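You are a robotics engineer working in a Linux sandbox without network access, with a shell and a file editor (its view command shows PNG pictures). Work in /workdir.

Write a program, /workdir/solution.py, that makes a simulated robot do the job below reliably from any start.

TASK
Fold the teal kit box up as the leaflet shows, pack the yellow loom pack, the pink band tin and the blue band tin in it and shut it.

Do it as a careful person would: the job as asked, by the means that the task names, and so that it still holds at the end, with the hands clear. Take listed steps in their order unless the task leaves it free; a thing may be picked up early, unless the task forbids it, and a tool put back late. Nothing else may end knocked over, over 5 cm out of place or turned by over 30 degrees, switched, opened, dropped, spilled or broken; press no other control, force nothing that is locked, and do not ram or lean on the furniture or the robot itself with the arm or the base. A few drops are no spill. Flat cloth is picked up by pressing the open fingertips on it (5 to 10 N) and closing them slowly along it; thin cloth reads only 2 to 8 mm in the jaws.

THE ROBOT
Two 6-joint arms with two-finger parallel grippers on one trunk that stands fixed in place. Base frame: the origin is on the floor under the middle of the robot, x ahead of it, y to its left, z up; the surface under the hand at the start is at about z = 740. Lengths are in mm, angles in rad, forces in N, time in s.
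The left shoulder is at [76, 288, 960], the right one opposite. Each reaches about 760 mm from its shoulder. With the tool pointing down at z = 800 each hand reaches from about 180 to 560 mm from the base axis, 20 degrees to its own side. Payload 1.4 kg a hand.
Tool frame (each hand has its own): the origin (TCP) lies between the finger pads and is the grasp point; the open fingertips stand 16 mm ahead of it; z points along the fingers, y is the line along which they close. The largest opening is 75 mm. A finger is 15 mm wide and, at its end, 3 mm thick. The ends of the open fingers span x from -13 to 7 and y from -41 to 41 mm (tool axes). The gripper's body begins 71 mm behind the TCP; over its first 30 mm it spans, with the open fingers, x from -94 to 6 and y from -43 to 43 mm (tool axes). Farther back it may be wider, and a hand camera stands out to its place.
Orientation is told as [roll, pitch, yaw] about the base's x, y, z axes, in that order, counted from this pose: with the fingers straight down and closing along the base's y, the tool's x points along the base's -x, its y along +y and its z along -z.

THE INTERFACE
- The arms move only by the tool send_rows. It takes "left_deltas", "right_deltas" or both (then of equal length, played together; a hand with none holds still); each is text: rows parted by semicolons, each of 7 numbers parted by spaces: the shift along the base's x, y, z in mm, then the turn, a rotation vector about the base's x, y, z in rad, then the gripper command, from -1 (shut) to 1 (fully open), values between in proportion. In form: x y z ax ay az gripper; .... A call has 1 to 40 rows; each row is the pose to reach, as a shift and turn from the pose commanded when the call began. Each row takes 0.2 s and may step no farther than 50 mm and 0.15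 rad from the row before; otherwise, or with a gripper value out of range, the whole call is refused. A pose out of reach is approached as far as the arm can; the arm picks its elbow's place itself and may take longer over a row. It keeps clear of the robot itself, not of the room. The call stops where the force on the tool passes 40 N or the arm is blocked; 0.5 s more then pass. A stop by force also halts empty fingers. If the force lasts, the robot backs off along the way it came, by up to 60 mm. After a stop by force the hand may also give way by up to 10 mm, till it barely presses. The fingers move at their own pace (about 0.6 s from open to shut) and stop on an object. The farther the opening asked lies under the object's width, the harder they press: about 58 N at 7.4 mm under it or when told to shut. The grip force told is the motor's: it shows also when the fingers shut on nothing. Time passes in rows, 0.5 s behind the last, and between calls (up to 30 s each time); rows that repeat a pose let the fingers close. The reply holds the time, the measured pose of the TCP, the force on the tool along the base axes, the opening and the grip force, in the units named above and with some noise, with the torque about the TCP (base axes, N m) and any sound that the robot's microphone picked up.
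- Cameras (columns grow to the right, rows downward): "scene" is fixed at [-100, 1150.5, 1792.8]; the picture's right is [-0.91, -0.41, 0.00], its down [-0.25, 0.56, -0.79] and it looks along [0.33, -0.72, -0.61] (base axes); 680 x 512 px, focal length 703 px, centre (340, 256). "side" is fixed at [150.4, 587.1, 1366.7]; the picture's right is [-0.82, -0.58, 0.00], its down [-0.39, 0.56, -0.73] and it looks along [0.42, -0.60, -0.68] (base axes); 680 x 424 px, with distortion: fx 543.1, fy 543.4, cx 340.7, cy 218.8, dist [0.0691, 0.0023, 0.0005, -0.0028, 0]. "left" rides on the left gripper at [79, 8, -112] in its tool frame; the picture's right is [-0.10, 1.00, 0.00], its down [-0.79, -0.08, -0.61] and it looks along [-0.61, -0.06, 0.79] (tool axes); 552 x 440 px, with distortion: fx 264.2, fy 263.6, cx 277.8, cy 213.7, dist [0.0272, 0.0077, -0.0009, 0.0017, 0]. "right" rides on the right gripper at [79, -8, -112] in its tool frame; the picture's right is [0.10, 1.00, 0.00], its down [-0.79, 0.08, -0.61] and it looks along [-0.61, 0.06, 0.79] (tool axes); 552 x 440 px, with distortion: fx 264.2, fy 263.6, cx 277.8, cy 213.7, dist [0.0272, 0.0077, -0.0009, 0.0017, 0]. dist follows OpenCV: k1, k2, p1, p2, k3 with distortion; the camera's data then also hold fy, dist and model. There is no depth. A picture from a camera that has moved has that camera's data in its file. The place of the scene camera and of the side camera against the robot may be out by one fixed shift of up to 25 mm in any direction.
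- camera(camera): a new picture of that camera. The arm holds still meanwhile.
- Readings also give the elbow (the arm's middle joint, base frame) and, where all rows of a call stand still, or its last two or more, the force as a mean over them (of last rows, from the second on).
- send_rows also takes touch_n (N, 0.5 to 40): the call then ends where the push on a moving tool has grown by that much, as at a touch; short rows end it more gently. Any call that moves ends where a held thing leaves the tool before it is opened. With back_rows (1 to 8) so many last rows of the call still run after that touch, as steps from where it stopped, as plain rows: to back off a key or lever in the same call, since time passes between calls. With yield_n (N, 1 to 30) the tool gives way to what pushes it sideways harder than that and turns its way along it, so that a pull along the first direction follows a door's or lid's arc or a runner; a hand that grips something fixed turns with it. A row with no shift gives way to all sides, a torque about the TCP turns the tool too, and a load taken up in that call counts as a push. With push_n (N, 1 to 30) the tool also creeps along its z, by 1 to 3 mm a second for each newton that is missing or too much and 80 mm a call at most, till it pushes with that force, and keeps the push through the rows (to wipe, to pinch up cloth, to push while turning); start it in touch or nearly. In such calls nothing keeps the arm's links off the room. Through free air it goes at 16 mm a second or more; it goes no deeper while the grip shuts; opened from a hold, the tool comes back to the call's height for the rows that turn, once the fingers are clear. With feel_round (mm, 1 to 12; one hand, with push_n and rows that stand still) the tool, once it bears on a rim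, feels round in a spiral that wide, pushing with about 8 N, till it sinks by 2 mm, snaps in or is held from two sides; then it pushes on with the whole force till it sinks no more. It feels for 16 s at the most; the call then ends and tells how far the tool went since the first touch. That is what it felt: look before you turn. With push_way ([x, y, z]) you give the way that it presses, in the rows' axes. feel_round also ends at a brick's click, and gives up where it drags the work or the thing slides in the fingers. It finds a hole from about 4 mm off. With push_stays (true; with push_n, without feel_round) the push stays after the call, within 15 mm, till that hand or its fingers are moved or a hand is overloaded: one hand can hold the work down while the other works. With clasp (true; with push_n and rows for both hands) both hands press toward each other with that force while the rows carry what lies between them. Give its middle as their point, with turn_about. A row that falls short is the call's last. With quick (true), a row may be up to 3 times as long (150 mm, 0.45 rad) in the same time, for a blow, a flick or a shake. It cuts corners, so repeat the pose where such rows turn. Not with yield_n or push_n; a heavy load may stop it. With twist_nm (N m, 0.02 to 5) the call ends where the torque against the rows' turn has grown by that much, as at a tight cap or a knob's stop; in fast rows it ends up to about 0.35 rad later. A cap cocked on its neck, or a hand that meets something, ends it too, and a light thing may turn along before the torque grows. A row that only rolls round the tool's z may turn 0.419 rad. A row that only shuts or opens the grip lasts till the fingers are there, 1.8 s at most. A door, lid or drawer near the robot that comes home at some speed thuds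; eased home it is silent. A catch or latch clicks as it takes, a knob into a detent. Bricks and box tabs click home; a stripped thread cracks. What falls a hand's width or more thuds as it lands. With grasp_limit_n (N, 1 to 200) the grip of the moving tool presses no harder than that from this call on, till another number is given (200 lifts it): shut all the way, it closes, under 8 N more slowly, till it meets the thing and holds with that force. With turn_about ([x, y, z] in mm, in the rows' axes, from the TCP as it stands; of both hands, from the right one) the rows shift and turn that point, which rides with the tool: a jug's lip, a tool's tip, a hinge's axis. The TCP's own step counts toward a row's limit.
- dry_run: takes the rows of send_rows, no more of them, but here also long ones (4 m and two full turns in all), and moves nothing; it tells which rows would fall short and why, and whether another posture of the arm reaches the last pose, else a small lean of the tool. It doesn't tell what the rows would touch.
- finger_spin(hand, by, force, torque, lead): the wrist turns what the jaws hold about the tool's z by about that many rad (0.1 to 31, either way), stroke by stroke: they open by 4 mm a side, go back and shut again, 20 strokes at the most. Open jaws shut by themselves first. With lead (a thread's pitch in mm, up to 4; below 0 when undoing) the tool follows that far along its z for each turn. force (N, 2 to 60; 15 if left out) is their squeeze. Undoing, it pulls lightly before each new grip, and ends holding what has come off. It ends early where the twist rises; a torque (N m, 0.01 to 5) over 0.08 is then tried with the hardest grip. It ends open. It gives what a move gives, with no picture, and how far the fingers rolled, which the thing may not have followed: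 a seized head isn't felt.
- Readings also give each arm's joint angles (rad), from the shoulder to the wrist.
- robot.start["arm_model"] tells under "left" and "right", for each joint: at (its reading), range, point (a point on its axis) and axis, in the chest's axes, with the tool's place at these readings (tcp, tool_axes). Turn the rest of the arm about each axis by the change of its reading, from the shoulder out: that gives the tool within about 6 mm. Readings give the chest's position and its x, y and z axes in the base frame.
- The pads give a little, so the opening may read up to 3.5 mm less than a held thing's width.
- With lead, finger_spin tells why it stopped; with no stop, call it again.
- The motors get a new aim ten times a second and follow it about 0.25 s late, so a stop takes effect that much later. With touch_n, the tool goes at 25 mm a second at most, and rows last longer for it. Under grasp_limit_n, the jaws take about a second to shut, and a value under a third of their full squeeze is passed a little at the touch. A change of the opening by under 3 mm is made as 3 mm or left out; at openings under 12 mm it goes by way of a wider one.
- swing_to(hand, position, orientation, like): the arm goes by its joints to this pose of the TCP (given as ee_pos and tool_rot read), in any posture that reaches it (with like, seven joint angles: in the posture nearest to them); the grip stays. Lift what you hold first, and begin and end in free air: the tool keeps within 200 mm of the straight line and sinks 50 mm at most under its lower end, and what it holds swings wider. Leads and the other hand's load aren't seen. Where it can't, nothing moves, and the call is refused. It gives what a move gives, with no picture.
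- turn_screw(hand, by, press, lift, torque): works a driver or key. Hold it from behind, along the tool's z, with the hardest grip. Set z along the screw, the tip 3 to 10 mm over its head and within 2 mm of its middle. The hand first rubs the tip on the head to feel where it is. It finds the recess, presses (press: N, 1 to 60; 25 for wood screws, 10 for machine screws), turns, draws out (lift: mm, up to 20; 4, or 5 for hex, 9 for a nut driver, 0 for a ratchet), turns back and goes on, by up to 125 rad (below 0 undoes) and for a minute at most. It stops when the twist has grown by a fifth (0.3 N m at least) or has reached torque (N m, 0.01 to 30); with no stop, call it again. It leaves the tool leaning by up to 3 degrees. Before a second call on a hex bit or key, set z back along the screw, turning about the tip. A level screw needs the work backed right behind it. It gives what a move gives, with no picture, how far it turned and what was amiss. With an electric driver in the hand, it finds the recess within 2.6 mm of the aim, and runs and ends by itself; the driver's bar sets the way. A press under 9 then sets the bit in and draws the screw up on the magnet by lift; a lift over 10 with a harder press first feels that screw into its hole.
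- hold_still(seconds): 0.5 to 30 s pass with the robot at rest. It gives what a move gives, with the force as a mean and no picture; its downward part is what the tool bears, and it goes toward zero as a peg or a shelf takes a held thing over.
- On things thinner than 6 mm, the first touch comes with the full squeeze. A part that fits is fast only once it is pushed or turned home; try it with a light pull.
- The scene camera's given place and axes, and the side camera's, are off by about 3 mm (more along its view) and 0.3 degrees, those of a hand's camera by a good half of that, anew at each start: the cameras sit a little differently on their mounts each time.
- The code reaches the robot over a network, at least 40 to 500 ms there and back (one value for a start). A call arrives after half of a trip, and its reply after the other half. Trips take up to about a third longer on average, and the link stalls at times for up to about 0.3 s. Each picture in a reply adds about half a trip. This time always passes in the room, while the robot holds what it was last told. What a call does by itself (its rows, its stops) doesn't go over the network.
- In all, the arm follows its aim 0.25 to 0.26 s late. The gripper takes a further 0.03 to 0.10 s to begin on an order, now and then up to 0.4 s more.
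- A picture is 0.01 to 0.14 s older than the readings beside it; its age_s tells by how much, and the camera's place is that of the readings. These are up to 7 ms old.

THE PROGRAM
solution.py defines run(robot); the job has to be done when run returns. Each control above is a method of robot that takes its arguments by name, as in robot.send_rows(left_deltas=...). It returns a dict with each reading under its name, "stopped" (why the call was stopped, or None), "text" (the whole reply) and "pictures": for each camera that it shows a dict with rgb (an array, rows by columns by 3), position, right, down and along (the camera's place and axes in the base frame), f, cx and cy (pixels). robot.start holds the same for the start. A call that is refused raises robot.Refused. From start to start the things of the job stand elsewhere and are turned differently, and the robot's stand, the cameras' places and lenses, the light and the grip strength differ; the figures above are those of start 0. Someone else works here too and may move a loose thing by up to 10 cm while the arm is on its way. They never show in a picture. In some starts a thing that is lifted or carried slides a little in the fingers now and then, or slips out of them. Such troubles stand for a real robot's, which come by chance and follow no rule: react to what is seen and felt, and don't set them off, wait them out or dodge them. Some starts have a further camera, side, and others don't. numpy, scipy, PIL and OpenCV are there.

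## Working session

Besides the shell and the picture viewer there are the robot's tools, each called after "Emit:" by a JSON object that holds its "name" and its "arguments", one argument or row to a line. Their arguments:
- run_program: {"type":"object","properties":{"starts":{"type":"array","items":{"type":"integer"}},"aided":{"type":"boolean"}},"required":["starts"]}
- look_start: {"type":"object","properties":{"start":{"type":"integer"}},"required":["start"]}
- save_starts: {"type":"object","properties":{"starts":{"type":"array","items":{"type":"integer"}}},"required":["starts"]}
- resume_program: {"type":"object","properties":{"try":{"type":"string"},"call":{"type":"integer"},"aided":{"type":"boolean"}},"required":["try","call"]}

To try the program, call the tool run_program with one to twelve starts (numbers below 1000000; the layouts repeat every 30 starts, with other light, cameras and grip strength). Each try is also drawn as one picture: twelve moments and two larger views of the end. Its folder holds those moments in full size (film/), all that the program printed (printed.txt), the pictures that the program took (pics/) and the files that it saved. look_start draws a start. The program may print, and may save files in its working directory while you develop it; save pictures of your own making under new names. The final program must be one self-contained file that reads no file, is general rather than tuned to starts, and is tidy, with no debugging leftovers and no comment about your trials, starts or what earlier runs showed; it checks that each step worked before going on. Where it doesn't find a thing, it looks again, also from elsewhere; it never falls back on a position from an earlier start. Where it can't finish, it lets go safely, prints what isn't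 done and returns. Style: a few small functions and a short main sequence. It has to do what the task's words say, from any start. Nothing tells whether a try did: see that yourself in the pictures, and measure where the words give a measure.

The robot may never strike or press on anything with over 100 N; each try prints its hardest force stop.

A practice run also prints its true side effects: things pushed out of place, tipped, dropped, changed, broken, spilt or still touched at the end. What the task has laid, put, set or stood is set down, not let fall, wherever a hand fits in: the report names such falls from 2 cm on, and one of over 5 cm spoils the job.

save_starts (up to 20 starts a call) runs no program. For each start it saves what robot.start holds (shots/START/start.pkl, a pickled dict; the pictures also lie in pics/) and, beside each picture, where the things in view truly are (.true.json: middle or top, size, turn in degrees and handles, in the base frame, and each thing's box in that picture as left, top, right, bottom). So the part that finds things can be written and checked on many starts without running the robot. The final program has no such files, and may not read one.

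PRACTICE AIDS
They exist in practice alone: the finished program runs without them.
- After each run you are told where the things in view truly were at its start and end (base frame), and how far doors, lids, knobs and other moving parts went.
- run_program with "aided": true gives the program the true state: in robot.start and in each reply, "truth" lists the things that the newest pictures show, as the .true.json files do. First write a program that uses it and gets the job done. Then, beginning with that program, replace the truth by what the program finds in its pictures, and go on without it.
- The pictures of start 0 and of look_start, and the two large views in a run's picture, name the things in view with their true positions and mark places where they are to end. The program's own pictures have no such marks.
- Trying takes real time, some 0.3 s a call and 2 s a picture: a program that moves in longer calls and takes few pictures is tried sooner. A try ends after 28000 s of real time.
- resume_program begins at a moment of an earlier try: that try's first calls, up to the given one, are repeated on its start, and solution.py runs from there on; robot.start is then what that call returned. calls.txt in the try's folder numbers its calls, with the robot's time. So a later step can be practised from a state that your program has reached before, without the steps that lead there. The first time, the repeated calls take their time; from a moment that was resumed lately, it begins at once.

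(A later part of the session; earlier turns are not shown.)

```bash
cd /workdir; ls; ls src dev; wc -l src/*; cat src/a_core.py
```

```text
dev
pics
runs
shots
solution.py
src
start0
dev:
__pycache__
avg.npy
body.py
boxm.py
cal.py
cal_fit.pkl
calfit.py
calmod.py
calobs.pkl
ed.py
fake.py
fk.py
flat.py
h.py
half.npy
kin.py
lib.py
maps.py
outline.py
reach.py
refine.py
rig0.py
rig1.py
show.py
steps.py
steps_old.py
tr.py
util.py

src:
a_core.py
b_see.py
c_survey.py
d_hands.py
e_walls.py
f_sides.py
  322 src/a_core.py
  188 src/b_see.py
   74 src/c_survey.py
   78 src/d_hands.py
   92 src/e_walls.py
   64 src/f_sides.py
  818 total
"""Folds the teal kit box, packs the loom pack and the two tins in it and shuts it.

Lengths are in mm and angles in degrees, except for joint angles and rotation vectors (rad).
The box frame lies under the middle of the box's floor: x to the right, y toward the lid, z up.
Hand poses are those of the point between the fingertips, written for the right hand in the box
frame; for the left hand they are mirrored.
"""
import itertools

import cv2
import numpy as np
from numpy.linalg import inv, norm
from scipy.ndimage import map_coordinates
from scipy.optimize import least_squares
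from scipy.spatial.transform import Rotation

LEFT, RIGHT = -1, 1
NAME = {LEFT: "left", RIGHT: "right"}
TABLE = 740.0
CARD = 1.5
FREE = (0, 0, 0)


class Trouble(Exception):
    """A step did not work."""


# ---------------------------------------------------------------- poses

def pose(turn=(0, 0, 0), at=(0, 0, 0)):
    matrix = np.eye(4)
    matrix[:3, :3] = cv2.Rodrigues(np.array(turn, float))[0]
    matrix[:3, 3] = at
    return matrix


def shift(x=0, y=0, z=0):
    return pose(at=(x, y, z))


def rx(angle):
    return pose((np.radians(angle), 0, 0))


def ry(angle):
    return pose((0, np.radians(angle), 0))


def rz(angle):
    return pose((0, 0, np.radians(angle)))


def sin(angle):
    return np.sin(np.radians(angle))


def cos(angle):
    return np.cos(np.radians(angle))


def heading(frame):
    return np.degrees(np.arctan2(frame[1, 0], frame[0, 0]))


def apply(frame, points):
    return np.asarray(points) @ frame[:3, :3].T + frame[:3, 3]


def difference(a, b):
    """The shift and the rotation vector that lead from pose a to pose b."""
    return b[:3, 3] - a[:3, 3], Rotation.from_matrix(b[:3, :3] @ a[:3, :3].T).as_rotvec()


def blend(a, b, share):
    way, turn = difference(a, b)
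    return shift(*(a[:3, 3] + way * share)) @ pose(turn * share) @ shift(*-a[:3, 3]) @ a


def steps(a, b, longest, widest):
    way, turn = difference(a, b)
    return int(max(norm(way) / longest, norm(turn) / widest)) + 1


def hand(x=0, y=0, z=0, yaw=0, out=0, front=0):
    """A hand pose. At yaw 0 the camera is in front and the fingers close along x; at 90 it is
    on the outer side. The hand's body leans outward by `out` and to the front by `front`."""
    return shift(x, y, z) @ ry(out) @ rx(front) @ rz(yaw + 90) @ ry(180)


def back(target, distance):
    """The same pose, drawn back along the fingers."""
    return target @ shift(0, 0, -distance)


def mirrored(side, target):
    return np.diag([side, 1, 1, 1.0]) @ target @ np.diag([1, side, 1, 1.0])


TIP = shift(0, 0, 16)


# ---------------------------------------------------------------- the arms

class Arm:
    """One arm's kinematics, its calibration and what it was last told."""

    JOINTS = [0, 1, 3, 4, 5, 6]
    STIFFNESS = np.array([80, 80, 80, 10, 10, 10.0])
    FRICTION = np.array([0.18, 0.42, 0.35, 0.055, 0.048, 0.042])
    FARTHEST = 110  # with its command much farther off than this, the arm counts as blocked
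    # How far joint zeros, the arm's base and its camera's mount may lie from their stated places.
    SPREAD = np.r_[np.radians([1.5, 1, 1, 4, 3, 3, 0.6, 0.9, 3]), 30, 30, 6, np.radians([0.2] * 3), [1.3] * 3]

    def __init__(self, side, start):
        self.side, self.name = side, NAME[side]
        model, chest = start["arm_model"][self.name], np.array(start["chest position"])
        self.home, self.range, points, axes = (np.array(model[key])[self.JOINTS]
                                               for key in ("at", "range", "point", "axis"))
        self.points, self.axes = points + chest, axes / norm(axes, axis=1)[:, None]
        self.tool = pose(Rotation.from_matrix(np.array(model["tool_axes"]).T).as_rotvec(), model["tcp"] + chest)
        self.error, self.sightings = np.zeros(18), []
        self.trim, self.drift = np.zeros(6), np.zeros(6)
        self.told = 75.0
        self.read(start)
        self.rest(self.reading)

    def chain(self, q):
        """The TCP's pose at joint angles q, and each joint's place and axis."""
        frame, points, axes = np.eye(4), [], []
        for point, axis, angle in zip(self.points, self.axes, q - self.home):
            points.append(apply(frame, point))
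            axes.append(frame[:3, :3] @ axis)
            joint = pose(axis * angle)
            joint[:3, 3] = point - joint[:3, :3] @ point
            frame = frame @ joint
        return frame @ self.tool, np.array(points), np.array(axes)

    def solve(self, target, q):
        """Joint angles near q for a TCP pose, and by how much they miss it."""
        for _ in range(40):
            tcp, points, axes = self.chain(q)
            way, turn = difference(tcp, target)
            miss = np.r_[way, 200 * turn]
            if norm(miss) < 0.03:
                break
            jacobian = np.hstack([np.cross(axes, tcp[:3, 3] - points), 200 * axes]).T
            change = np.linalg.solve(jacobian.T @ jacobian + 25 * np.eye(6), jacobian.T @ miss)
            q = q + change * min(1, 0.4 / np.abs(change).max())
        return q, norm(miss)

    def base(self, error=None):
        error = self.error if error is None else error
        return shift(350, 0, TABLE) @ pose(error[6:9], error[9:12]) @ shift(-350, 0, -TABLE)

    def tcp(self, q, error=None):
        """Where the TCP truly is when the joints read q."""
        error = self.error if error is None else error
        return self.base(error) @ self.chain(q + error[:6])[0]

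    def tip(self):
        return self.tcp(self.q) @ TIP

    def reach(self, tip, q, margin=0.01):
        """Joint readings near q that bring the fingertips to a pose, or None."""
        q, miss = self.solve(inv(self.base()) @ tip @ inv(TIP), q + self.error[:6])
        q = q - self.error[:6]
        inside = np.all(q > self.range[:, 0] + margin) and np.all(q < self.range[:, 1] - margin)
        return q if miss < 1 and inside else None

    def levers(self, q):
        """Joint torques per newton at the fingertips."""
        tcp, points, axes = self.chain(q)
        return np.cross(axes, (tcp @ TIP)[:3, 3] - points) / 1000

    def lag(self, q, push):
        """How far the soft joints must be told beyond q to rest there and push so hard."""
        return self.trim + (self.levers(q) @ push + self.drift * self.FRICTION) / self.STIFFNESS

    def plan(self, tip, push):
        """Works out the TCP pose to command for the next row."""
        q = self.reach(tip, self.goal)
        if q is None:
            raise Trouble(f"the {self.name} hand cannot reach far enough")
        self.drift = np.clip(self.drift + (q - self.goal) / 0.003, -1, 1)
        self.goal, self.aim, self.push = q, tip, push
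        tcp = self.chain(q)[0]
        for _ in range(3):
            self.planned = self.chain(q + self.lag(q, push))[0]
            push = push * min(1, self.FARTHEST / norm(difference(tcp, self.planned)[0] + 1e-6))

    def read(self, reply):
        turn = Rotation.from_euler("xyz", reply[self.name + "_tool_rot"]).as_rotvec()
        self.reading = pose(turn, reply[self.name + "_ee_pos"]) @ ry(180)
        self.q = self.solve(self.reading, np.array(reply[self.name + "_joint angles"])[self.JOINTS])[0]
        self.opening = reply[self.name + "_grip_width"]

    def rest(self, command):
        """Drops what was planned: the next move starts from where the hand is."""
        self.command = self.planned = command
        self.goal, self.aim, self.push, self.width = self.q, self.tip(), np.zeros(3), self.told

    def learn(self, mount, camera):
        """Refits the calibration with one more true pose of the hand's camera."""
        self.sightings.append((self.q, mount, camera))

        def misfit(scaled):
            error, parts = scaled * self.SPREAD, [scaled]
            for q, mount, camera in self.sightings:
                to_tip = inv(mount) @ TIP
                way, turn = difference(self.camera(q, mount, error) @ to_tip, camera @ to_tip)
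                parts += [way, 220 * turn]
            return np.concatenate(parts)

        fit = least_squares(misfit, self.error / self.SPREAD, loss="soft_l1", f_scale=2, max_nfev=8)
        self.error = fit.x * self.SPREAD
        self.aim = self.tcp(self.goal) @ TIP

    def camera(self, q, mount, error=None):
        error = self.error if error is None else error
        return self.tcp(q, error) @ mount @ pose(error[12:15], error[15:])


class Rig:
    """The robot, and what is known of the box: its pose and the angles of its folds."""

    def __init__(self, robot):
        self.robot = robot
        self.arms = {side: Arm(side, robot.start) for side in NAME}
        self.box, self.folds = np.eye(4), {}
        self.heard = ""

    def aim(self, side):
        return mirrored(side, inv(self.box) @ self.arms[side].aim)

    def tip(self, side):
        return mirrored(side, inv(self.box) @ self.arms[side].tip())

    def move(self, side, *keys, step=12, wait=1, **options):
        """Leads a hand through keys: each a pose, or (pose, opening) or (pose, opening, push)."""
        self.together({side: keys}, step, wait, **options)

    def together(self, keys, step=12, wait=1, **options):
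        """The same for one or both hands; they arrive at their keys at the same time."""
        arms = [self.arms[side] for side in keys]
        try:
            rows = [row for goals in zip(*keys.values()) for row in self.leg(arms, goals, step)]
            rows += rows[-1:] * wait
            for first in range(0, len(rows), 40):
                self.send(arms, rows[first:first + 40], options)
        except Trouble:
            for arm in arms:
                arm.rest(arm.command)
            raise

    def leg(self, arms, keys, step):
        """The rows up to each arm's next key: for each arm a TCP command and an opening."""
        goals, count = [], 1
        for arm, key in zip(arms, keys):
            target, width, push = (*key, None)[:3] if isinstance(key, tuple) else (key, None, None)
            target = self.box @ mirrored(arm.side, target)
            width = arm.width if width is None else min(width, 75)
            push = arm.push if push is None else self.box[:3, :3] @ np.multiply(push, (arm.side, 1, 1))
            count = max(count, steps(arm.aim, target, step, 0.1),
                        int(max(abs(width - arm.width) / 13, norm(push - arm.push) / 2.6)) + 1)
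            goals.append((target, width, push))
        for left in range(count, 0, -1):
            last = [arm.planned for arm in arms]
            for arm, (target, width, push) in zip(arms, goals):
                arm.width += (width - arm.width) / left
                arm.plan(blend(arm.aim, target, 1 / left), arm.push + (push - arm.push) / left)
            parts = max(steps(old, arm.planned, 48, 0.145) for old, arm in zip(last, arms))
            for part in range(1, parts + 1):
                yield [(blend(old, arm.planned, part / parts), arm.width) for old, arm in zip(last, arms)]

    def send(self, arms, rows, options):
        deltas = {}
        for arm, own in zip(arms, zip(*rows)):
            numbers = [np.r_[(*difference(arm.command, command), width / 37.5 - 1)] for command, width in own]
            deltas[arm.name + "_deltas"] = ";".join(" ".join(f"{v:.4f}" for v in row) for row in numbers)
        if "fall short" in self.robot.dry_run(**deltas)["text"]:
            raise Trouble("a move would fall short")
        reply = self.robot.send_rows(**deltas, **options)
        self.heard += reply["text"]
        for arm, (command, width) in zip(arms, rows[-1]):
            arm.command, arm.told = command, width
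        for arm in self.arms.values():
            arm.read(reply)
        if reply["stopped"]:
            for arm in self.arms.values():
                arm.rest(arm.reading)
            raise Trouble(f"the move was stopped: {reply['stopped']}")

    def grasp(self, side, force=200):
        """Shuts the fingers with no more than that force; returns the opening."""
        self.move(side, (self.aim(side), 0), wait=3, grasp_limit_n=force)
        for _ in range(4):
            before = self.arms[side].opening
            self.move(side, self.aim(side), wait=0)
            if before - self.arms[side].opening < 0.5:
                break
        return self.arms[side].opening

    def settle(self, side, tolerance=1.0):
        """Takes out what a free hand lies off its aim."""
        arm = self.arms[side]
        for _ in range(2):
            if norm(arm.tip()[:3, 3] - arm.aim[:3, 3]) < tolerance:
                break
            miss = arm.goal - arm.q
            arm.trim = np.clip(arm.trim + 0.7 * miss * (miss * arm.drift > 0), -0.012, 0.012)
            arm.drift = np.where(np.abs(miss) > 0.0008, np.sign(miss), arm.drift)
            self.move(side, self.aim(side), wait=1)

    def view(self, camera):
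        """A new picture of a hand's camera (given by its side) or of a fixed one (by name)."""
        name = NAME.get(camera, camera)
        view = View(self.robot.camera(camera=name)["pictures"][name])
        if camera in NAME:
            arm = self.arms[camera]
            view.mount = inv(arm.reading) @ view.pose
            view.pose = arm.camera(arm.q, view.mount)
        return view
```

```bash
cd /workdir; cat src/b_see.py src/c_survey.py
```

```text
# ---------------------------------------------------------------- the box's shape

def symmetric(half):
    return half + [(-x, y) for x, y in reversed(half)]


def blank_panels():
    """For each panel of the flat blank: its parent, a point of its crease, its way out, its rim."""
    panels = {
        "floor": (None, (0, 0), (0, 1), symmetric([(85.7, -51), (85.7, 51)])),
        "front": ("floor", (0, -51), (0, -1), symmetric([(7.5, -94), (10.5, -101.2), (83.3, -101.2), (83.3, -51)])),
        "back": ("floor", (0, 51), (0, 1), symmetric([(83.3, 51), (83.3, 100), (77.2, 101)])),
        "lid": ("back", (0, 101), (0, 1), symmetric([(77.2, 101), (77.2, 200.6)])),
        "tuck": ("lid", (0, 200.6), (0, 1), symmetric([(72, 200.6), (72, 228), (65.6, 241.5), (52, 245.8)]))}
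    ear = [(83.3, 53), (129.8, 56.7), (129.8, 83.8), (105, 98.3), (83.3, 99.6)]
    wing = [(77.2, 103.5), (86, 106), (96.4, 113), (107.5, 127), (118.5, 146), (118.5, 182), (77.2, 196.5)]
    for side in NAME:
        for name, parent, rim in (
                ("front ear", "front", [(x, -y) for x, y in ear]), ("back ear", "back", ear), ("wing", "lid", wing),
                ("outer", "floor", [(85.7, -52.6), (135.7, -52.6), (135.7, 52.6), (85.7, 52.6)]),
                ("top", ("outer", side), [(135.7, -48.8), (140.4, -48.6), (140.4, 48.6), (135.7, 48.8)]),
                ("inner", ("top", side), [(140.4, -48.6), (189, -45.7), (189, 45.7), (140.4, 48.6)])):
            rim = [(side * x, y) for x, y in rim]
            panels[name, side] = parent, rim[0], (side, 0), rim
    return panels


def rim_samples(rim, spacing=3.0):
    """Points along a rim, each with the rim's direction and its outward normal."""
    rim = np.array(rim, float)
    sense = np.sign(cv2.contourArea(rim.astype(np.float32), True))
    for a, b in zip(rim, np.roll(rim, -1, 0)):
        along = (b - a) / norm(b - a)
        for t in np.linspace(0, 1, int(norm(b - a) / spacing) + 2)[:-1]:
            yield [*(a + t * (b - a)), 0], [*along, 0], [sense * along[1], -sense * along[0], 0]


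PANELS = blank_panels()
RIMS = [np.array(list(rim_samples(panel[3]))) for panel in PANELS.values()]
OWNER = np.concatenate([np.full(len(rim), i) for i, rim in enumerate(RIMS)])
SAMPLES = np.concatenate(RIMS)


def panel_frames(folds):
    frames = {None: shift(z=CARD / 2)}
    for name, (parent, crease, way, _) in PANELS.items():
        turn = np.radians(folds.get(name, 0)) * np.array([way[1], -way[0], 0])
        frames[name] = frames[parent] @ shift(*crease) @ pose(turn) @ shift(*np.negative(crease))
    return np.array([frames[name] for name in PANELS])


def placed(frames, owner, points):
    return np.einsum("nij,nj->ni", frames[owner, :3, :3], points) + frames[owner, :3, 3]


# ---------------------------------------------------------------- seeing the box

class View:
    """A picture with its camera. `card` is 1 on teal, -1 on the light table and 0 where unsure."""

    def __init__(self, picture):
        self.rgb = picture["rgb"].astype(np.float32)
        axes = np.array([picture["right"], picture["down"], picture["along"]]).T
        self.pose = pose(Rotation.from_matrix(axes).as_rotvec(), picture["position"])
        self.focal = np.array([picture["f"], picture.get("fy", picture["f"])])
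        self.centre = np.array([picture["cx"], picture["cy"]])
        self.lens = picture.get("dist", np.zeros(5))
        smooth = cv2.GaussianBlur(self.rgb, (0, 0), 0.8) + 6
        cyan = smooth[..., 1:].mean(2)
        self.teal = (cyan - smooth[..., 0]) / (cyan + smooth[..., 0])
        light = np.clip((smooth[..., 0] - 70) / 25, 0, 1)
        self.card = np.clip((self.teal - 0.15) / 0.08, -light, 1)

    def project(self, points, camera=None):
        local = apply(inv(self.pose if camera is None else camera), points)
        depth = np.maximum(local[..., 2], 1)
        x, y = np.clip(local[..., 0] / depth, -3, 3), np.clip(local[..., 1] / depth, -3, 3)
        k1, k2, p1, p2, k3 = self.lens
        r = x * x + y * y
        gain = 1 + r * (k1 + r * (k2 + r * k3))
        return np.stack([x * gain + 2 * p1 * x * y + p2 * (r + 2 * x * x),
                         y * gain + 2 * p2 * x * y + p1 * (r + 2 * y * y)], -1) * self.focal + self.centre


def pick(image, pixels, outside=0.0):
    return map_coordinates(image, [pixels[..., 1], pixels[..., 0]], order=1, cval=outside)


def beyond(name, folds):
    """Whether a panel moves with one of these folds."""
    return name is not None and (name in folds or beyond(PANELS[name][0], folds))


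def outline(view, box, folds, without=()):
    """The box's silhouette: for each point its panel, its place on that, its pixel and normal."""
    shown = np.array([not beyond(name, without) for name in PANELS])
    frames = box @ panel_frames(folds)
    point, along, outward = SAMPLES[:, 0], SAMPLES[:, 1], SAMPLES[:, 2]
    at, ahead, outside, above = (view.project(placed(frames, OWNER, point + d)) for d in (0, along, outward, (0, 0, 1)))
    normal = (ahead - at)[:, ::-1] * (1, -1)
    normal /= norm(normal, axis=1)[:, None] + 1e-9
    normal *= np.sign(((outside - at) * normal).sum(1))[:, None]
    face = np.sign(((above - at) * normal).sum(1))[:, None] * CARD / 2
    mask = np.zeros(view.card.shape, np.uint8)
    for index in np.flatnonzero(shown):
        cv2.fillPoly(mask, [np.int32(at[OWNER == index] * 8)], 1, shift=3)
    at = at + face * (above - at)
    keep = np.all([pick(mask, at + d * normal, 1) == 0 for d in (2.5, 5)], 0) & shown[OWNER]
    return OWNER[keep], (point + face * (0, 0, 1))[keep], at[keep], normal[keep]


def agreement(view, box, folds):
    """How many points of the silhouette have card inside and table outside, less those reversed."""
    _, _, at, normal = outline(view, box, folds)
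    return (pick(view.card, at - 3 * normal) - pick(view.card, at + 3 * normal)).sum() / 2


def search(view, box, folds, reach, turn, without=()):
    """The best pose of the box on the table within so many mm and degrees of the given one."""
    while reach > 3:
        owner, points, at, normal = outline(view, box, folds, without)
        if len(owner) < 20:
            break
        some = np.linspace(0, len(owner) - 1, 150).astype(int)
        points = placed(panel_frames(folds), owner[some], points[some])
        count = 21 if reach > 40 else 9
        gap = 2 * reach / (count - 1) * view.focal[0] / norm(view.pose[:3, 3] - box[:3, 3])
        card = cv2.GaussianBlur(view.card, (0, 0), max(gap / 2.5, 1))
        steps = np.linspace(-reach, reach, count)
        ways = np.array([(x, y, 0) for x in steps for y in steps])
        best = []
        for angle in np.linspace(-turn, turn, count):
            pixels = view.project(apply(box @ rz(angle), points) + ways[:, None])
            across = normal[some] * max(gap * 0.6, 2.5)
            score = (pick(card, pixels - across) - pick(card, pixels + across)).sum(1)
            best.append((score.max(), angle, ways[score.argmax()]))
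        _, angle, way = max(best, key=lambda each: each[0])
        box = shift(*way) @ box @ rz(angle)
        reach, turn = reach * 2.5 / (count - 1), turn * 3 / (count - 1)
    return box


def edges(view, at, normal, span):
    """Where the picture changes from card to table within `span` pixels of each point."""
    steps = np.arange(-span - 3, span + 3.1, 0.5)
    line = at[:, None] + steps[:, None] * normal[:, None]
    teal, red = pick(view.teal, line, np.nan), pick(view.rgb[..., 0], line, np.nan)
    valid = (teal[:, :-12] - teal[:, 12:] > 0.15) & (red[:, 12:] > red[:, :-12] * 1.6 + 10) & (red[:, 12:] > 70)
    strength = np.nan_to_num(valid * (red[:, 7:-5] - red[:, 5:-7]))
    best = strength.argmax(1)
    ramp = np.take_along_axis(red, best[:, None] + np.arange(13), 1)
    low, high = ramp[:, :2].mean(1)[:, None], ramp[:, -2:].mean(1)[:, None]
    offset = steps[best] + 6.05 - 0.5 * np.clip((ramp - low) / (high - low + 1e-6), 0, 1).sum(1)
    return at + np.nan_to_num(offset)[:, None] * normal, (strength.max(1) > 8) & np.isfinite(offset)


def refine(view, box, folds, loose=(), camera_spread=(0.004, 1.2), box_spread=20.0):
    """Fits the camera's pose, the box's pose and the loose folds to the edges in the picture.
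    Returns them with the number of edge points that agree."""
    spread = np.r_[np.repeat(camera_spread, 3), box_spread, box_spread, box_spread / 2, [15] * len(loose)]
    start, scaled, agreeing = view.pose, np.zeros(len(spread)), 0

    def state(scaled):
        x = scaled * spread
        angles = {**folds, **{name: folds.get(name, 0) + d for name, d in zip(loose, x[9:])}}
        return start @ pose(x[:3], x[3:6]), box @ shift(x[6], x[7]) @ rz(x[8]), angles

    for span in (12, 7, 4, 2):
        view.pose, *shape = state(scaled)
        owner, points, at, normal = outline(view, *shape)
        target, found = edges(view, at, normal, span)
        if found.sum() < 25:
            agreeing = 0
            break
        owner, points, target, normal = owner[found], points[found], target[found], normal[found]

        def misfit(scaled):
            camera, place, angles = state(scaled)
            pixels = view.project(placed(place @ panel_frames(angles), owner, points), camera)
            off, soft = ((pixels - target) * normal).sum(1), max(span / 5, 0.5)
            return np.r_[np.sign(off) * np.sqrt(np.log1p((off / soft) ** 2)) * 0.4, scaled]

        fit = least_squares(misfit, scaled, method="lm", max_nfev=12 * len(scaled))
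        scaled, agreeing = fit.x, int((np.abs(fit.fun[:len(owner)]) < 0.55).sum())
    view.pose = start
    return (*state(scaled), agreeing)


# ---------------------------------------------------------------- finding the blank

def spot(x, y, turn=0):
    """A box frame at a place on the table, turned by so much from facing the robot."""
    return shift(x, y, TABLE) @ rz(turn - 90)


def seen_from(rig, side, frame):
    """Turns hand poses in another box frame into poses in the present one."""
    flip = np.diag([side, 1, 1, 1.0])
    return flip @ inv(rig.box) @ frame @ flip


def stand_aside(rig, *sides):
    keys = {}
    for side in sides:
        frame = spot(330, np.clip(rig.box[1, 3], 0, 200))
        keys[side] = [(seen_from(rig, side, frame) @ hand(260, -20, 170, 30, 5, 15), None, FREE)]
    rig.together(keys, step=40, wait=0)


def find_blank(rig):
    """The blank's rough pose, from the pictures at the start or else from new ones."""
    views = [View(picture) for picture in rig.robot.start["pictures"].values()]
    rig.box = spot(360, 130)
    for again in (False, True):
        if again:
            stand_aside(rig, LEFT, RIGHT)
            views = [rig.view(name) for name in rig.robot.start["pictures"]]
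        found = [(search(view, rig.box, {}, 240, 60), view) for view in views]
        box, view = max(found, key=lambda each: agreement(each[1], each[0], {}))
        if agreement(view, box, {}) > 220:
            rig.box = box
            return
    raise Trouble("the flat box was not found")


def calibrate(rig, side):
    """Looks at the blank from several postures to learn where the hand truly is."""
    arm = rig.arms[side]
    frame = spot(np.clip(rig.box[0, 3] + 40, 365, 390), np.clip(rig.box[1, 3], 40, 160 if side == LEFT else 110))
    for x, y, z, *turns in ((30, -30, 120, 0, 0, 15), (90, -20, 85, -10, 40, 5), (30, 0, 70, 10, 0, 28),
                            (60, -20, 110, 45, -5, 15), (110, 10, 80, 50, 25, 22), (130, 30, 110, 90, 10, 10),
                            (100, 0, 70, 90, 38, 10), (70, 20, 70, 70, 15, -8)):
        rig.move(side, (seen_from(rig, side, frame) @ hand(x, y, z, *turns), 30), step=35, wait=2)
        view = rig.view(side)
        view.pose = rig.box @ inv(search(view, rig.box, {}, 40 if arm.sightings else 90, 10)) @ view.pose
        camera, _, _, agreeing = refine(view, rig.box, {}, camera_spread=(0.05, 15), box_spread=0.01)
        if agreeing > 110:
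            arm.learn(view.mount, camera)
    stand_aside(rig, side)
    if len(arm.sightings) < 5:
        raise Trouble(f"the {arm.name} hand's camera does not show the box well enough")


def survey(rig):
    find_blank(rig)
    stand_aside(rig, LEFT, RIGHT)
    for side in NAME:
        calibrate(rig, side)


def look(rig, side, *loose):
    """Finds the box anew with a hand's camera, and measures the loose folds."""
    frame = spot(np.clip(rig.box[0, 3] + 20, 340, 390), rig.box[1, 3])
    rig.move(side, (seen_from(rig, side, frame) @ hand(190, -20, 130, 60, 15, 10), 75, FREE), step=35, wait=2)
    view = rig.view(side)
    box = search(view, rig.box, rig.folds, 110, 25, without=loose)
    for name in loose:
        rig.folds[name] = max(range(-40, 140, 2), key=lambda angle: agreement(view, box, {**rig.folds, name: angle}))
    _, rig.box, rig.folds, agreeing = refine(view, box, rig.folds, loose)
    return agreeing
```

```bash
cd /workdir; cat src/d_hands.py src/e_walls.py src/f_sides.py; cat solution.py
```

```text
# ---------------------------------------------------------------- holding and moving the box

def lowest(target, width=0):
    """How far the lowest corner of the fingertips lies under the point between them."""
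    return -min((target[:3, :3] @ (x, y, 0))[2] for x in (-5, 6) for y in (-3 - width / 2, 3 + width / 2))


def on_card(target, width=0):
    return shift(z=CARD + lowest(target, width) - 1) @ target


def press_on(rig, side, x, y, width=64, force=18):
    """Presses both fingertips on flat card, with the hand leaning out of the other's way."""
    target = on_card(shift(x, y) @ rz(np.interp(rig.box[:2, 3].sum(), (500, 620), (0, -25))) @ hand(yaw=90, out=38), width)
    rig.move(side, (back(shift(z=50) @ target, 40), width, FREE), shift(z=12) @ target, step=30, wait=0)
    rig.move(side, target, (target, None, (0, 0, -1.5)), (target, None, (0, 0, -force)), step=5)


def lift_off(rig, *sides):
    rig.together({side: [(rig.aim(side), None, FREE), shift(z=12) @ rig.aim(side),
                         back(shift(z=45) @ rig.aim(side), 25)] for side in sides}, step=25, wait=0)


def drag(rig, goal):
    """Slides the open blank to a new place under the fingertips of both hands."""
    starts, ends, far = {}, {}, np.clip((rig.box[0, 3] - 290) / 100, 0, 1)
    for side in NAME:
        turned = seen_from(rig, side, spot(0, 0)) @ hand(yaw=75, out=28, front=12 * far)
        turned[:3, 3] = 0
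        place = (112 - side * np.interp(rig.box[1, 3], (90, 170), (30, 0)), 25 - 35 * far, 0)
        starts[side] = shift(*place) @ on_card(turned)
        ends[side] = shift(*apply(seen_from(rig, side, goal), place)) @ on_card(turned)
    rig.together({side: [(back(at, 70), 0, FREE), shift(z=12) @ at] for side, at in starts.items()}, step=30, wait=0)
    rig.together({side: [at, (at, None, (0, 0, -1.5)), (at, None, (0, 0, -5))] for side, at in starts.items()}, step=5)
    keys = {}
    for side in NAME:
        way, off = ends[side][:3, 3] - starts[side][:3, 3], rig.tip(side)[:3, 3] - starts[side][:3, 3]
        off = shift(*off[:2])
        keys[side] = [(off @ starts[side], None, 1.8 * way / max(norm(way), 5) - (0, 0, 5)), off @ ends[side]]
    rig.together(keys, step=12)
    rig.box = goal
    for arm in rig.arms.values():
        arm.aim = arm.tip()
    lift_off(rig, LEFT, RIGHT)


def bring(rig, goal, *loose):
    """Drags the blank till it is seen to lie near the goal."""
    for _ in range(3):
        way, turn = difference(rig.box, goal)
        if norm(way) < 20 and norm(turn) < 0.1:
            break
        drag(rig, goal)
        look(rig, LEFT, *loose)


def grab(rig, side, out=38, height=33):
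    """Takes the box by its front wall and presses it on the table."""
    grip = hand(50, -51, height, 90, out)
    rig.move(side, (back(shift(z=40) @ grip, 30), 30, FREE), back(grip, 35), grip, (grip, 0), grip, step=20)
    if not 0.5 < rig.arms[side].opening < 3:
        raise Trouble("the front wall is not between the fingers")
    rig.move(side, (grip, None, (0, 0, -15)))


def let_go(rig, side, *then):
    aim = rig.aim(side)
    rig.move(side, (aim, None, FREE), (aim, rig.arms[side].opening + 18), aim, back(aim, 55), *then, step=20, wait=0)


def carry(rig, side, goal):
    """Moves the box by its front wall, just clear of the table."""
    grip = rig.aim(side)
    moved = seen_from(rig, side, goal) @ grip
    rig.move(side, (grip, None, FREE), shift(z=3) @ grip, shift(z=3) @ moved, moved, (moved, None, (0, 0, -15)), wait=2)
    rig.box = goal


# ---------------------------------------------------------------- the front and back walls

def flip_ear(rig, y):
    """Raises a flat left ear by the grip of one finger pad on its edge, and ends astride it."""
    length, turned = 46.5, hand(out=4, front=6)

    def pad(reach, height):
        return shift(83.3 + reach, y, height + lowest(turned)) @ turned @ shift(0, 27.5)

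    def felt():
        return (rig.tip(LEFT) - pad(0, 0))[[0, 2], 3]

    def arc(angle, force, under=0):
        push = (-force * cos(angle) - angle / 60 * sin(angle), 0, angle / 60 * cos(angle) - force * sin(angle))
        return pad(length * cos(angle), table + length * sin(angle) - under), None, push

    rig.move(LEFT, (pad(length + 10, 50), 55, FREE), step=35, wait=0)
    for stroke in range(6):
        rig.move(LEFT, (pad(length + 10, 12), 55, FREE), step=20, wait=0)
        rig.move(LEFT, pad(length + 9, 1), (pad(length + 8, -1), None, (0, 0, -2)), step=4)
        table = felt()[1]
        rig.move(LEFT, (pad(length, table), None, (-2, 0, -2)), (pad(length, table), None, (-5, 0, -2)), step=4)
        # The first stroke only sets the edge off the table, so that the next takes it higher on the pad.
        rig.move(LEFT, arc(0, 5), arc(12, 5), arc(25, 4.5), *[arc(38, 4, 2)][:stroke], step=4)
        if stroke and norm(felt() - (0, table)) > length - 9:
            rig.move(LEFT, arc(55, 2, 4), arc(70, 1, 9), step=7, wait=0)
            return
        rig.move(LEFT, (pad(length, 22), None, FREE), wait=0)
    raise Trouble("an ear did not come off the table")


def lift_by_ear(rig, way, first, last, goal):
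    """Pinches the left ear of the back wall (way 1) or front wall (-1) and bends the wall up with it,
    as the hand's lean goes from `first` to `last`. The box is taken along to `goal`."""
    grip, crease = hand(83.3, way * 77, 22, 0, 6, first), shift(0, way * 51, CARD / 2)

    def turned(share):
        return crease @ rx((last - first) * share) @ inv(crease) @ grip

    flip_ear(rig, way * 70)
    rig.move(LEFT, (shift(-15) @ grip, None, FREE), (grip, 4), (grip, 0), step=7, wait=2)
    if not 0.5 < rig.arms[LEFT].opening < 3:
        raise Trouble("the ear is not between the fingers")
    if way > 0:
        lift_off(rig, RIGHT)
    keys = [seen_from(rig, LEFT, blend(rig.box, goal, share ** 2)) @ turned(share) for share in np.linspace(0, 1, 8)]
    rig.move(LEFT, *keys, wait=2)
    rig.box = goal
    rig.move(LEFT, turned(0.75), turned(0.55), (shift(14) @ turned(0.55), 50), shift(25, 0, 45) @ turned(0.55), wait=0)
    rig.folds.update({"back" if way > 0 else "front": abs(last - first) / 2, (("back" if way > 0 else "front") + " ear", LEFT): 45})


def start_back_wall(rig, goal):
    """Bends the back wall up far enough for the lid to clear the leaflet, and takes the box to `goal`."""
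    press_on(rig, RIGHT, 66, 0)
    lift_by_ear(rig, 1, np.interp(rig.box[0, 3], (270, 365), (-28, -13)), 52, goal)


def fold_front_wall(rig):
    """Bends the front wall far enough over for it to spring back to upright."""
    def pad(angle, front, push, radius=38, under=-1):
        place = hand(40, -51 - radius * cos(angle), radius * sin(angle) - under, 90, 18, front)
        return place @ shift(0, -18), 36, push

    lift_by_ear(rig, -1, 12, -30, rig.box)
    start = pad(15, 16, FREE, 62, 11)
    rig.move(LEFT, (shift(z=55) @ start[0], 36), start, step=20, wait=0)
    rig.move(LEFT, *[pad(angle, 16, (0, 1.5, 0), 49, 10) for angle in (18, 30, 45, 60, 72)], pad(90, 12, (0, 2, 0)),
             pad(110, 12, (0, 2.5, -1)), pad(130, 8, (0, 2.5, -2.5)), pad(145, 8, (0, 2.5, -6)), pad(157, 8, (0, 2.5, -12)), step=7)
    rig.move(LEFT, pad(140, 8, (0, 1, -2)), pad(120, 8, FREE), pad(100, 10, FREE), pad(75, 12, FREE),
             shift(0, 0, 45) @ pad(70, 12, FREE)[0], step=12, wait=0)
    rig.folds.update({"front": 87, ("front ear", LEFT): 0})


def fold_back_wall(rig):
    """The same for the back wall, with a fingertip from behind; the lid goes over with it."""
    def finger(x, y, z, push=FREE):
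        return hand(x, y, z, 0, *(np.interp(x, (70, 130, 180), leans) for leans in ((50, 48, 35), (5, 12, 20)))), 0, push

    def behind(angle, push=FREE):
        return finger(66, 57 + 38 * cos(angle), 38 * sin(angle) + 3, push)

    rig.move(LEFT, finger(175, 70, 60), finger(150, 88, 7), step=25, wait=0)
    rig.move(LEFT, finger(95, 88, 6), finger(72, 85, 12, (-0.5, 0, 0.5)), finger(70, 70, 24, (0, -1, 0.5)), step=8)
    rig.move(LEFT, behind(90, (0, -1.5, 0)),
             behind(110, (0, -2.5, -1)), behind(130, (0, -2.5, -2.5)), behind(145, (0, -2.5, -6)),
             behind(157, (0, -2.5, -12)), step=8)
    rig.move(LEFT, behind(140, (0, -1, -2)), behind(120), behind(100), behind(75), finger(75, 85, 30), finger(150, 100, 40),
             step=12, wait=0)
    rig.folds.update({"back": 87, ("back ear", LEFT): 0})


# ---------------------------------------------------------------- the ears and the side walls

def fold_back_ear(rig, side):
    """Sweeps the ear round against its wall, with the fingertip low so that the wall stays up."""
    sweep = [hand(x, y, z, 0, out, front) for x, y, z, out, front in (
        (175, 100, 60, 35, 20), (114, 100, 14, 42, 18), (117, 58, 12, 42, 18), (114, 36, 11, 42, 20), (103, 20, 10, 40, 30),
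        (86, 12, 9, 34, 40), (66, 15, 9, 26, 45), (52, 26, 9, 22, 45), (47, 38, 9, 22, 45))]
    rig.move(side, (sweep[0], 0, FREE), sweep[1], step=25, wait=0)
    rig.move(side, *sweep[2:-1], (sweep[-1], None, (0, 1, 0)), step=10, wait=2)
    rig.move(side, (hand(47, 12, 14, 0, 22, 45), None, FREE), hand(65, 0, 65, 0, 25, 40), step=15, wait=0)
    rig.folds["back ear", side] = 88


def fold_front_ear(rig, side):
    """Sweeps the ear round against the wall that the other hand holds."""
    sweep = [hand(x, y, z, 70, 36, front) for x, y, z, front in (
        (160, -60, 80, 8), (135, -97, 55, 0), (112, -95, 22, 0), (114, -55, 22, 4), (112, -36, 22, 8), (101, -22, 22, 12),
        (84, -15, 22, 12), (64, -17, 22, 12), (49, -25, 22, 10), (42, -35, 22, 8))]
    rig.move(side, (sweep[0], 0, FREE), *sweep[1:3], step=25, wait=0)
    rig.move(side, *sweep[3:-1], (sweep[-1], None, (0, -1.5, 0)), step=10, wait=2)
    rig.move(side, (hand(44, -20, 30, 70, 36, 12), None, FREE), hand(70, -15, 75, 70, 36, 12), step=15, wait=0)
    rig.folds["front ear", side] = 88


def roll_side(rig, side):
    """Raises a side flap, rolls it over the ears and pinches the double wall together."""
    def inner(x, z, out, width=0, inward=0, up=0):
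        return hand(x, -4, z, 0, out, 31) @ shift(0, -width / 2), width, (-inward, 0, up)

    def outer(x, z, out, width, up=0):
        return hand(x, -4, z, 0, out, 31) @ shift(0, width / 2), width, (0, 0, up)

    def under(wall, top):
        """A point of the inner wall's underside at these angles of the creases."""
        return (85.7 + 50 * cos(wall) + 4.7 * cos(wall + top / 2) + 30 * cos(wall + top),
                0.75 + 50 * sin(wall) + 4.7 * sin(wall + top / 2) + 30 * sin(wall + top))

    grip = rig.aim(-side)
    rig.move(side, inner(205, 70, 35), inner(205, 8, 45), step=25, wait=0)
    rig.move(-side, (grip, None, FREE), shift(85, 0, 6) @ ry(5) @ shift(-85) @ grip, step=8)
    rig.move(side, inner(178, 7, 45), step=10, wait=0)
    rig.move(-side, grip, (grip, None, (0, 0, -15)), step=8)
    rig.move(side, inner(165, 25, 45), inner(*under(30, 18), 45, 0, 0.5, 0.5), inner(*under(50, 28), 42, 0, 1),
             inner(*under(70, 35), 35, 0, 1.3))
    rig.move(side, inner(*under(88, 45), 30, 20, 1.5, -0.5), inner(*under(91, 70), 30, 42, 1, -1.5),
             inner(53, 50, 30, 42, 0.5, -2), inner(55, 35, 20, 36, 0, -2), inner(64, 24, 8, 24, 0, -1.5), step=10)
    rig.move(side, outer(87, 22, -3, 17), outer(87, 22, 4, 12, 0.5), outer(86.5, 22, 12, 0, 0.5), step=6, wait=2)
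    rig.move(side, outer(84, 22, 0, 0, -2), step=6, wait=2)
    if not 4 < rig.arms[side].opening < 7.5:
        raise Trouble("a side wall did not roll over")
    let_go(rig, side)
    rig.folds.update({("outer", side): 90, ("top", side): 90, ("inner", side): 90})


def lock_side(rig, side):
    """Presses on the top of a double wall till its tabs click into the floor."""
    def tips(z, force=0):
        return hand(83, 0, z, 75, 34, 8), 20, (0, 0, -force)

    rig.move(side, tips(90), tips(60), step=20, wait=0)
    rig.move(side, tips(54), tips(54, 2), tips(54, 16), step=4)
    lift_off(rig, side)
import sys;sys.path.insert(0,'/workdir/dev')
from h import *
def loc(g,s,*loose):
    n=look(g,s,*[LONG[k] for k in loose])
    if not FAKE: print('locate',n,{k:round(g.folds[LONG[k]]) for k in loose});report(g)
def ymin(g):
    return np.clip(max(t['centre'][1] for k,t in g.robot.truth.items() if k.endswith(('tin','pack')) and not k.startswith('goal'))+272,80,240)
WATCH.update(lift_by_ear='own',fold_front_wall='scene',fold_back_wall='scene')
def run(robot):
    if FAKE: g=begin(robot);survey(g);anchor(g)
    else: g=begin(robot,(73,76,14))
    x,y=g.box[:2,3];bring(g,spot(max(min(x-8,330),x-85),min(y+20,270),9));report(g)
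    y=ymin(g);start_back_wall(g,spot(max(388,x-35),y,3+(y-60)*.04));loc(g,LEFT,'bw','lbe')
    press_on(g,RIGHT,160,0)
    fold_front_wall(g);loc(g,LEFT,'fw','bw');fold_back_wall(g);lift_off(g,RIGHT);loc(g,LEFT,'fw','bw','lfe','lbe')
```

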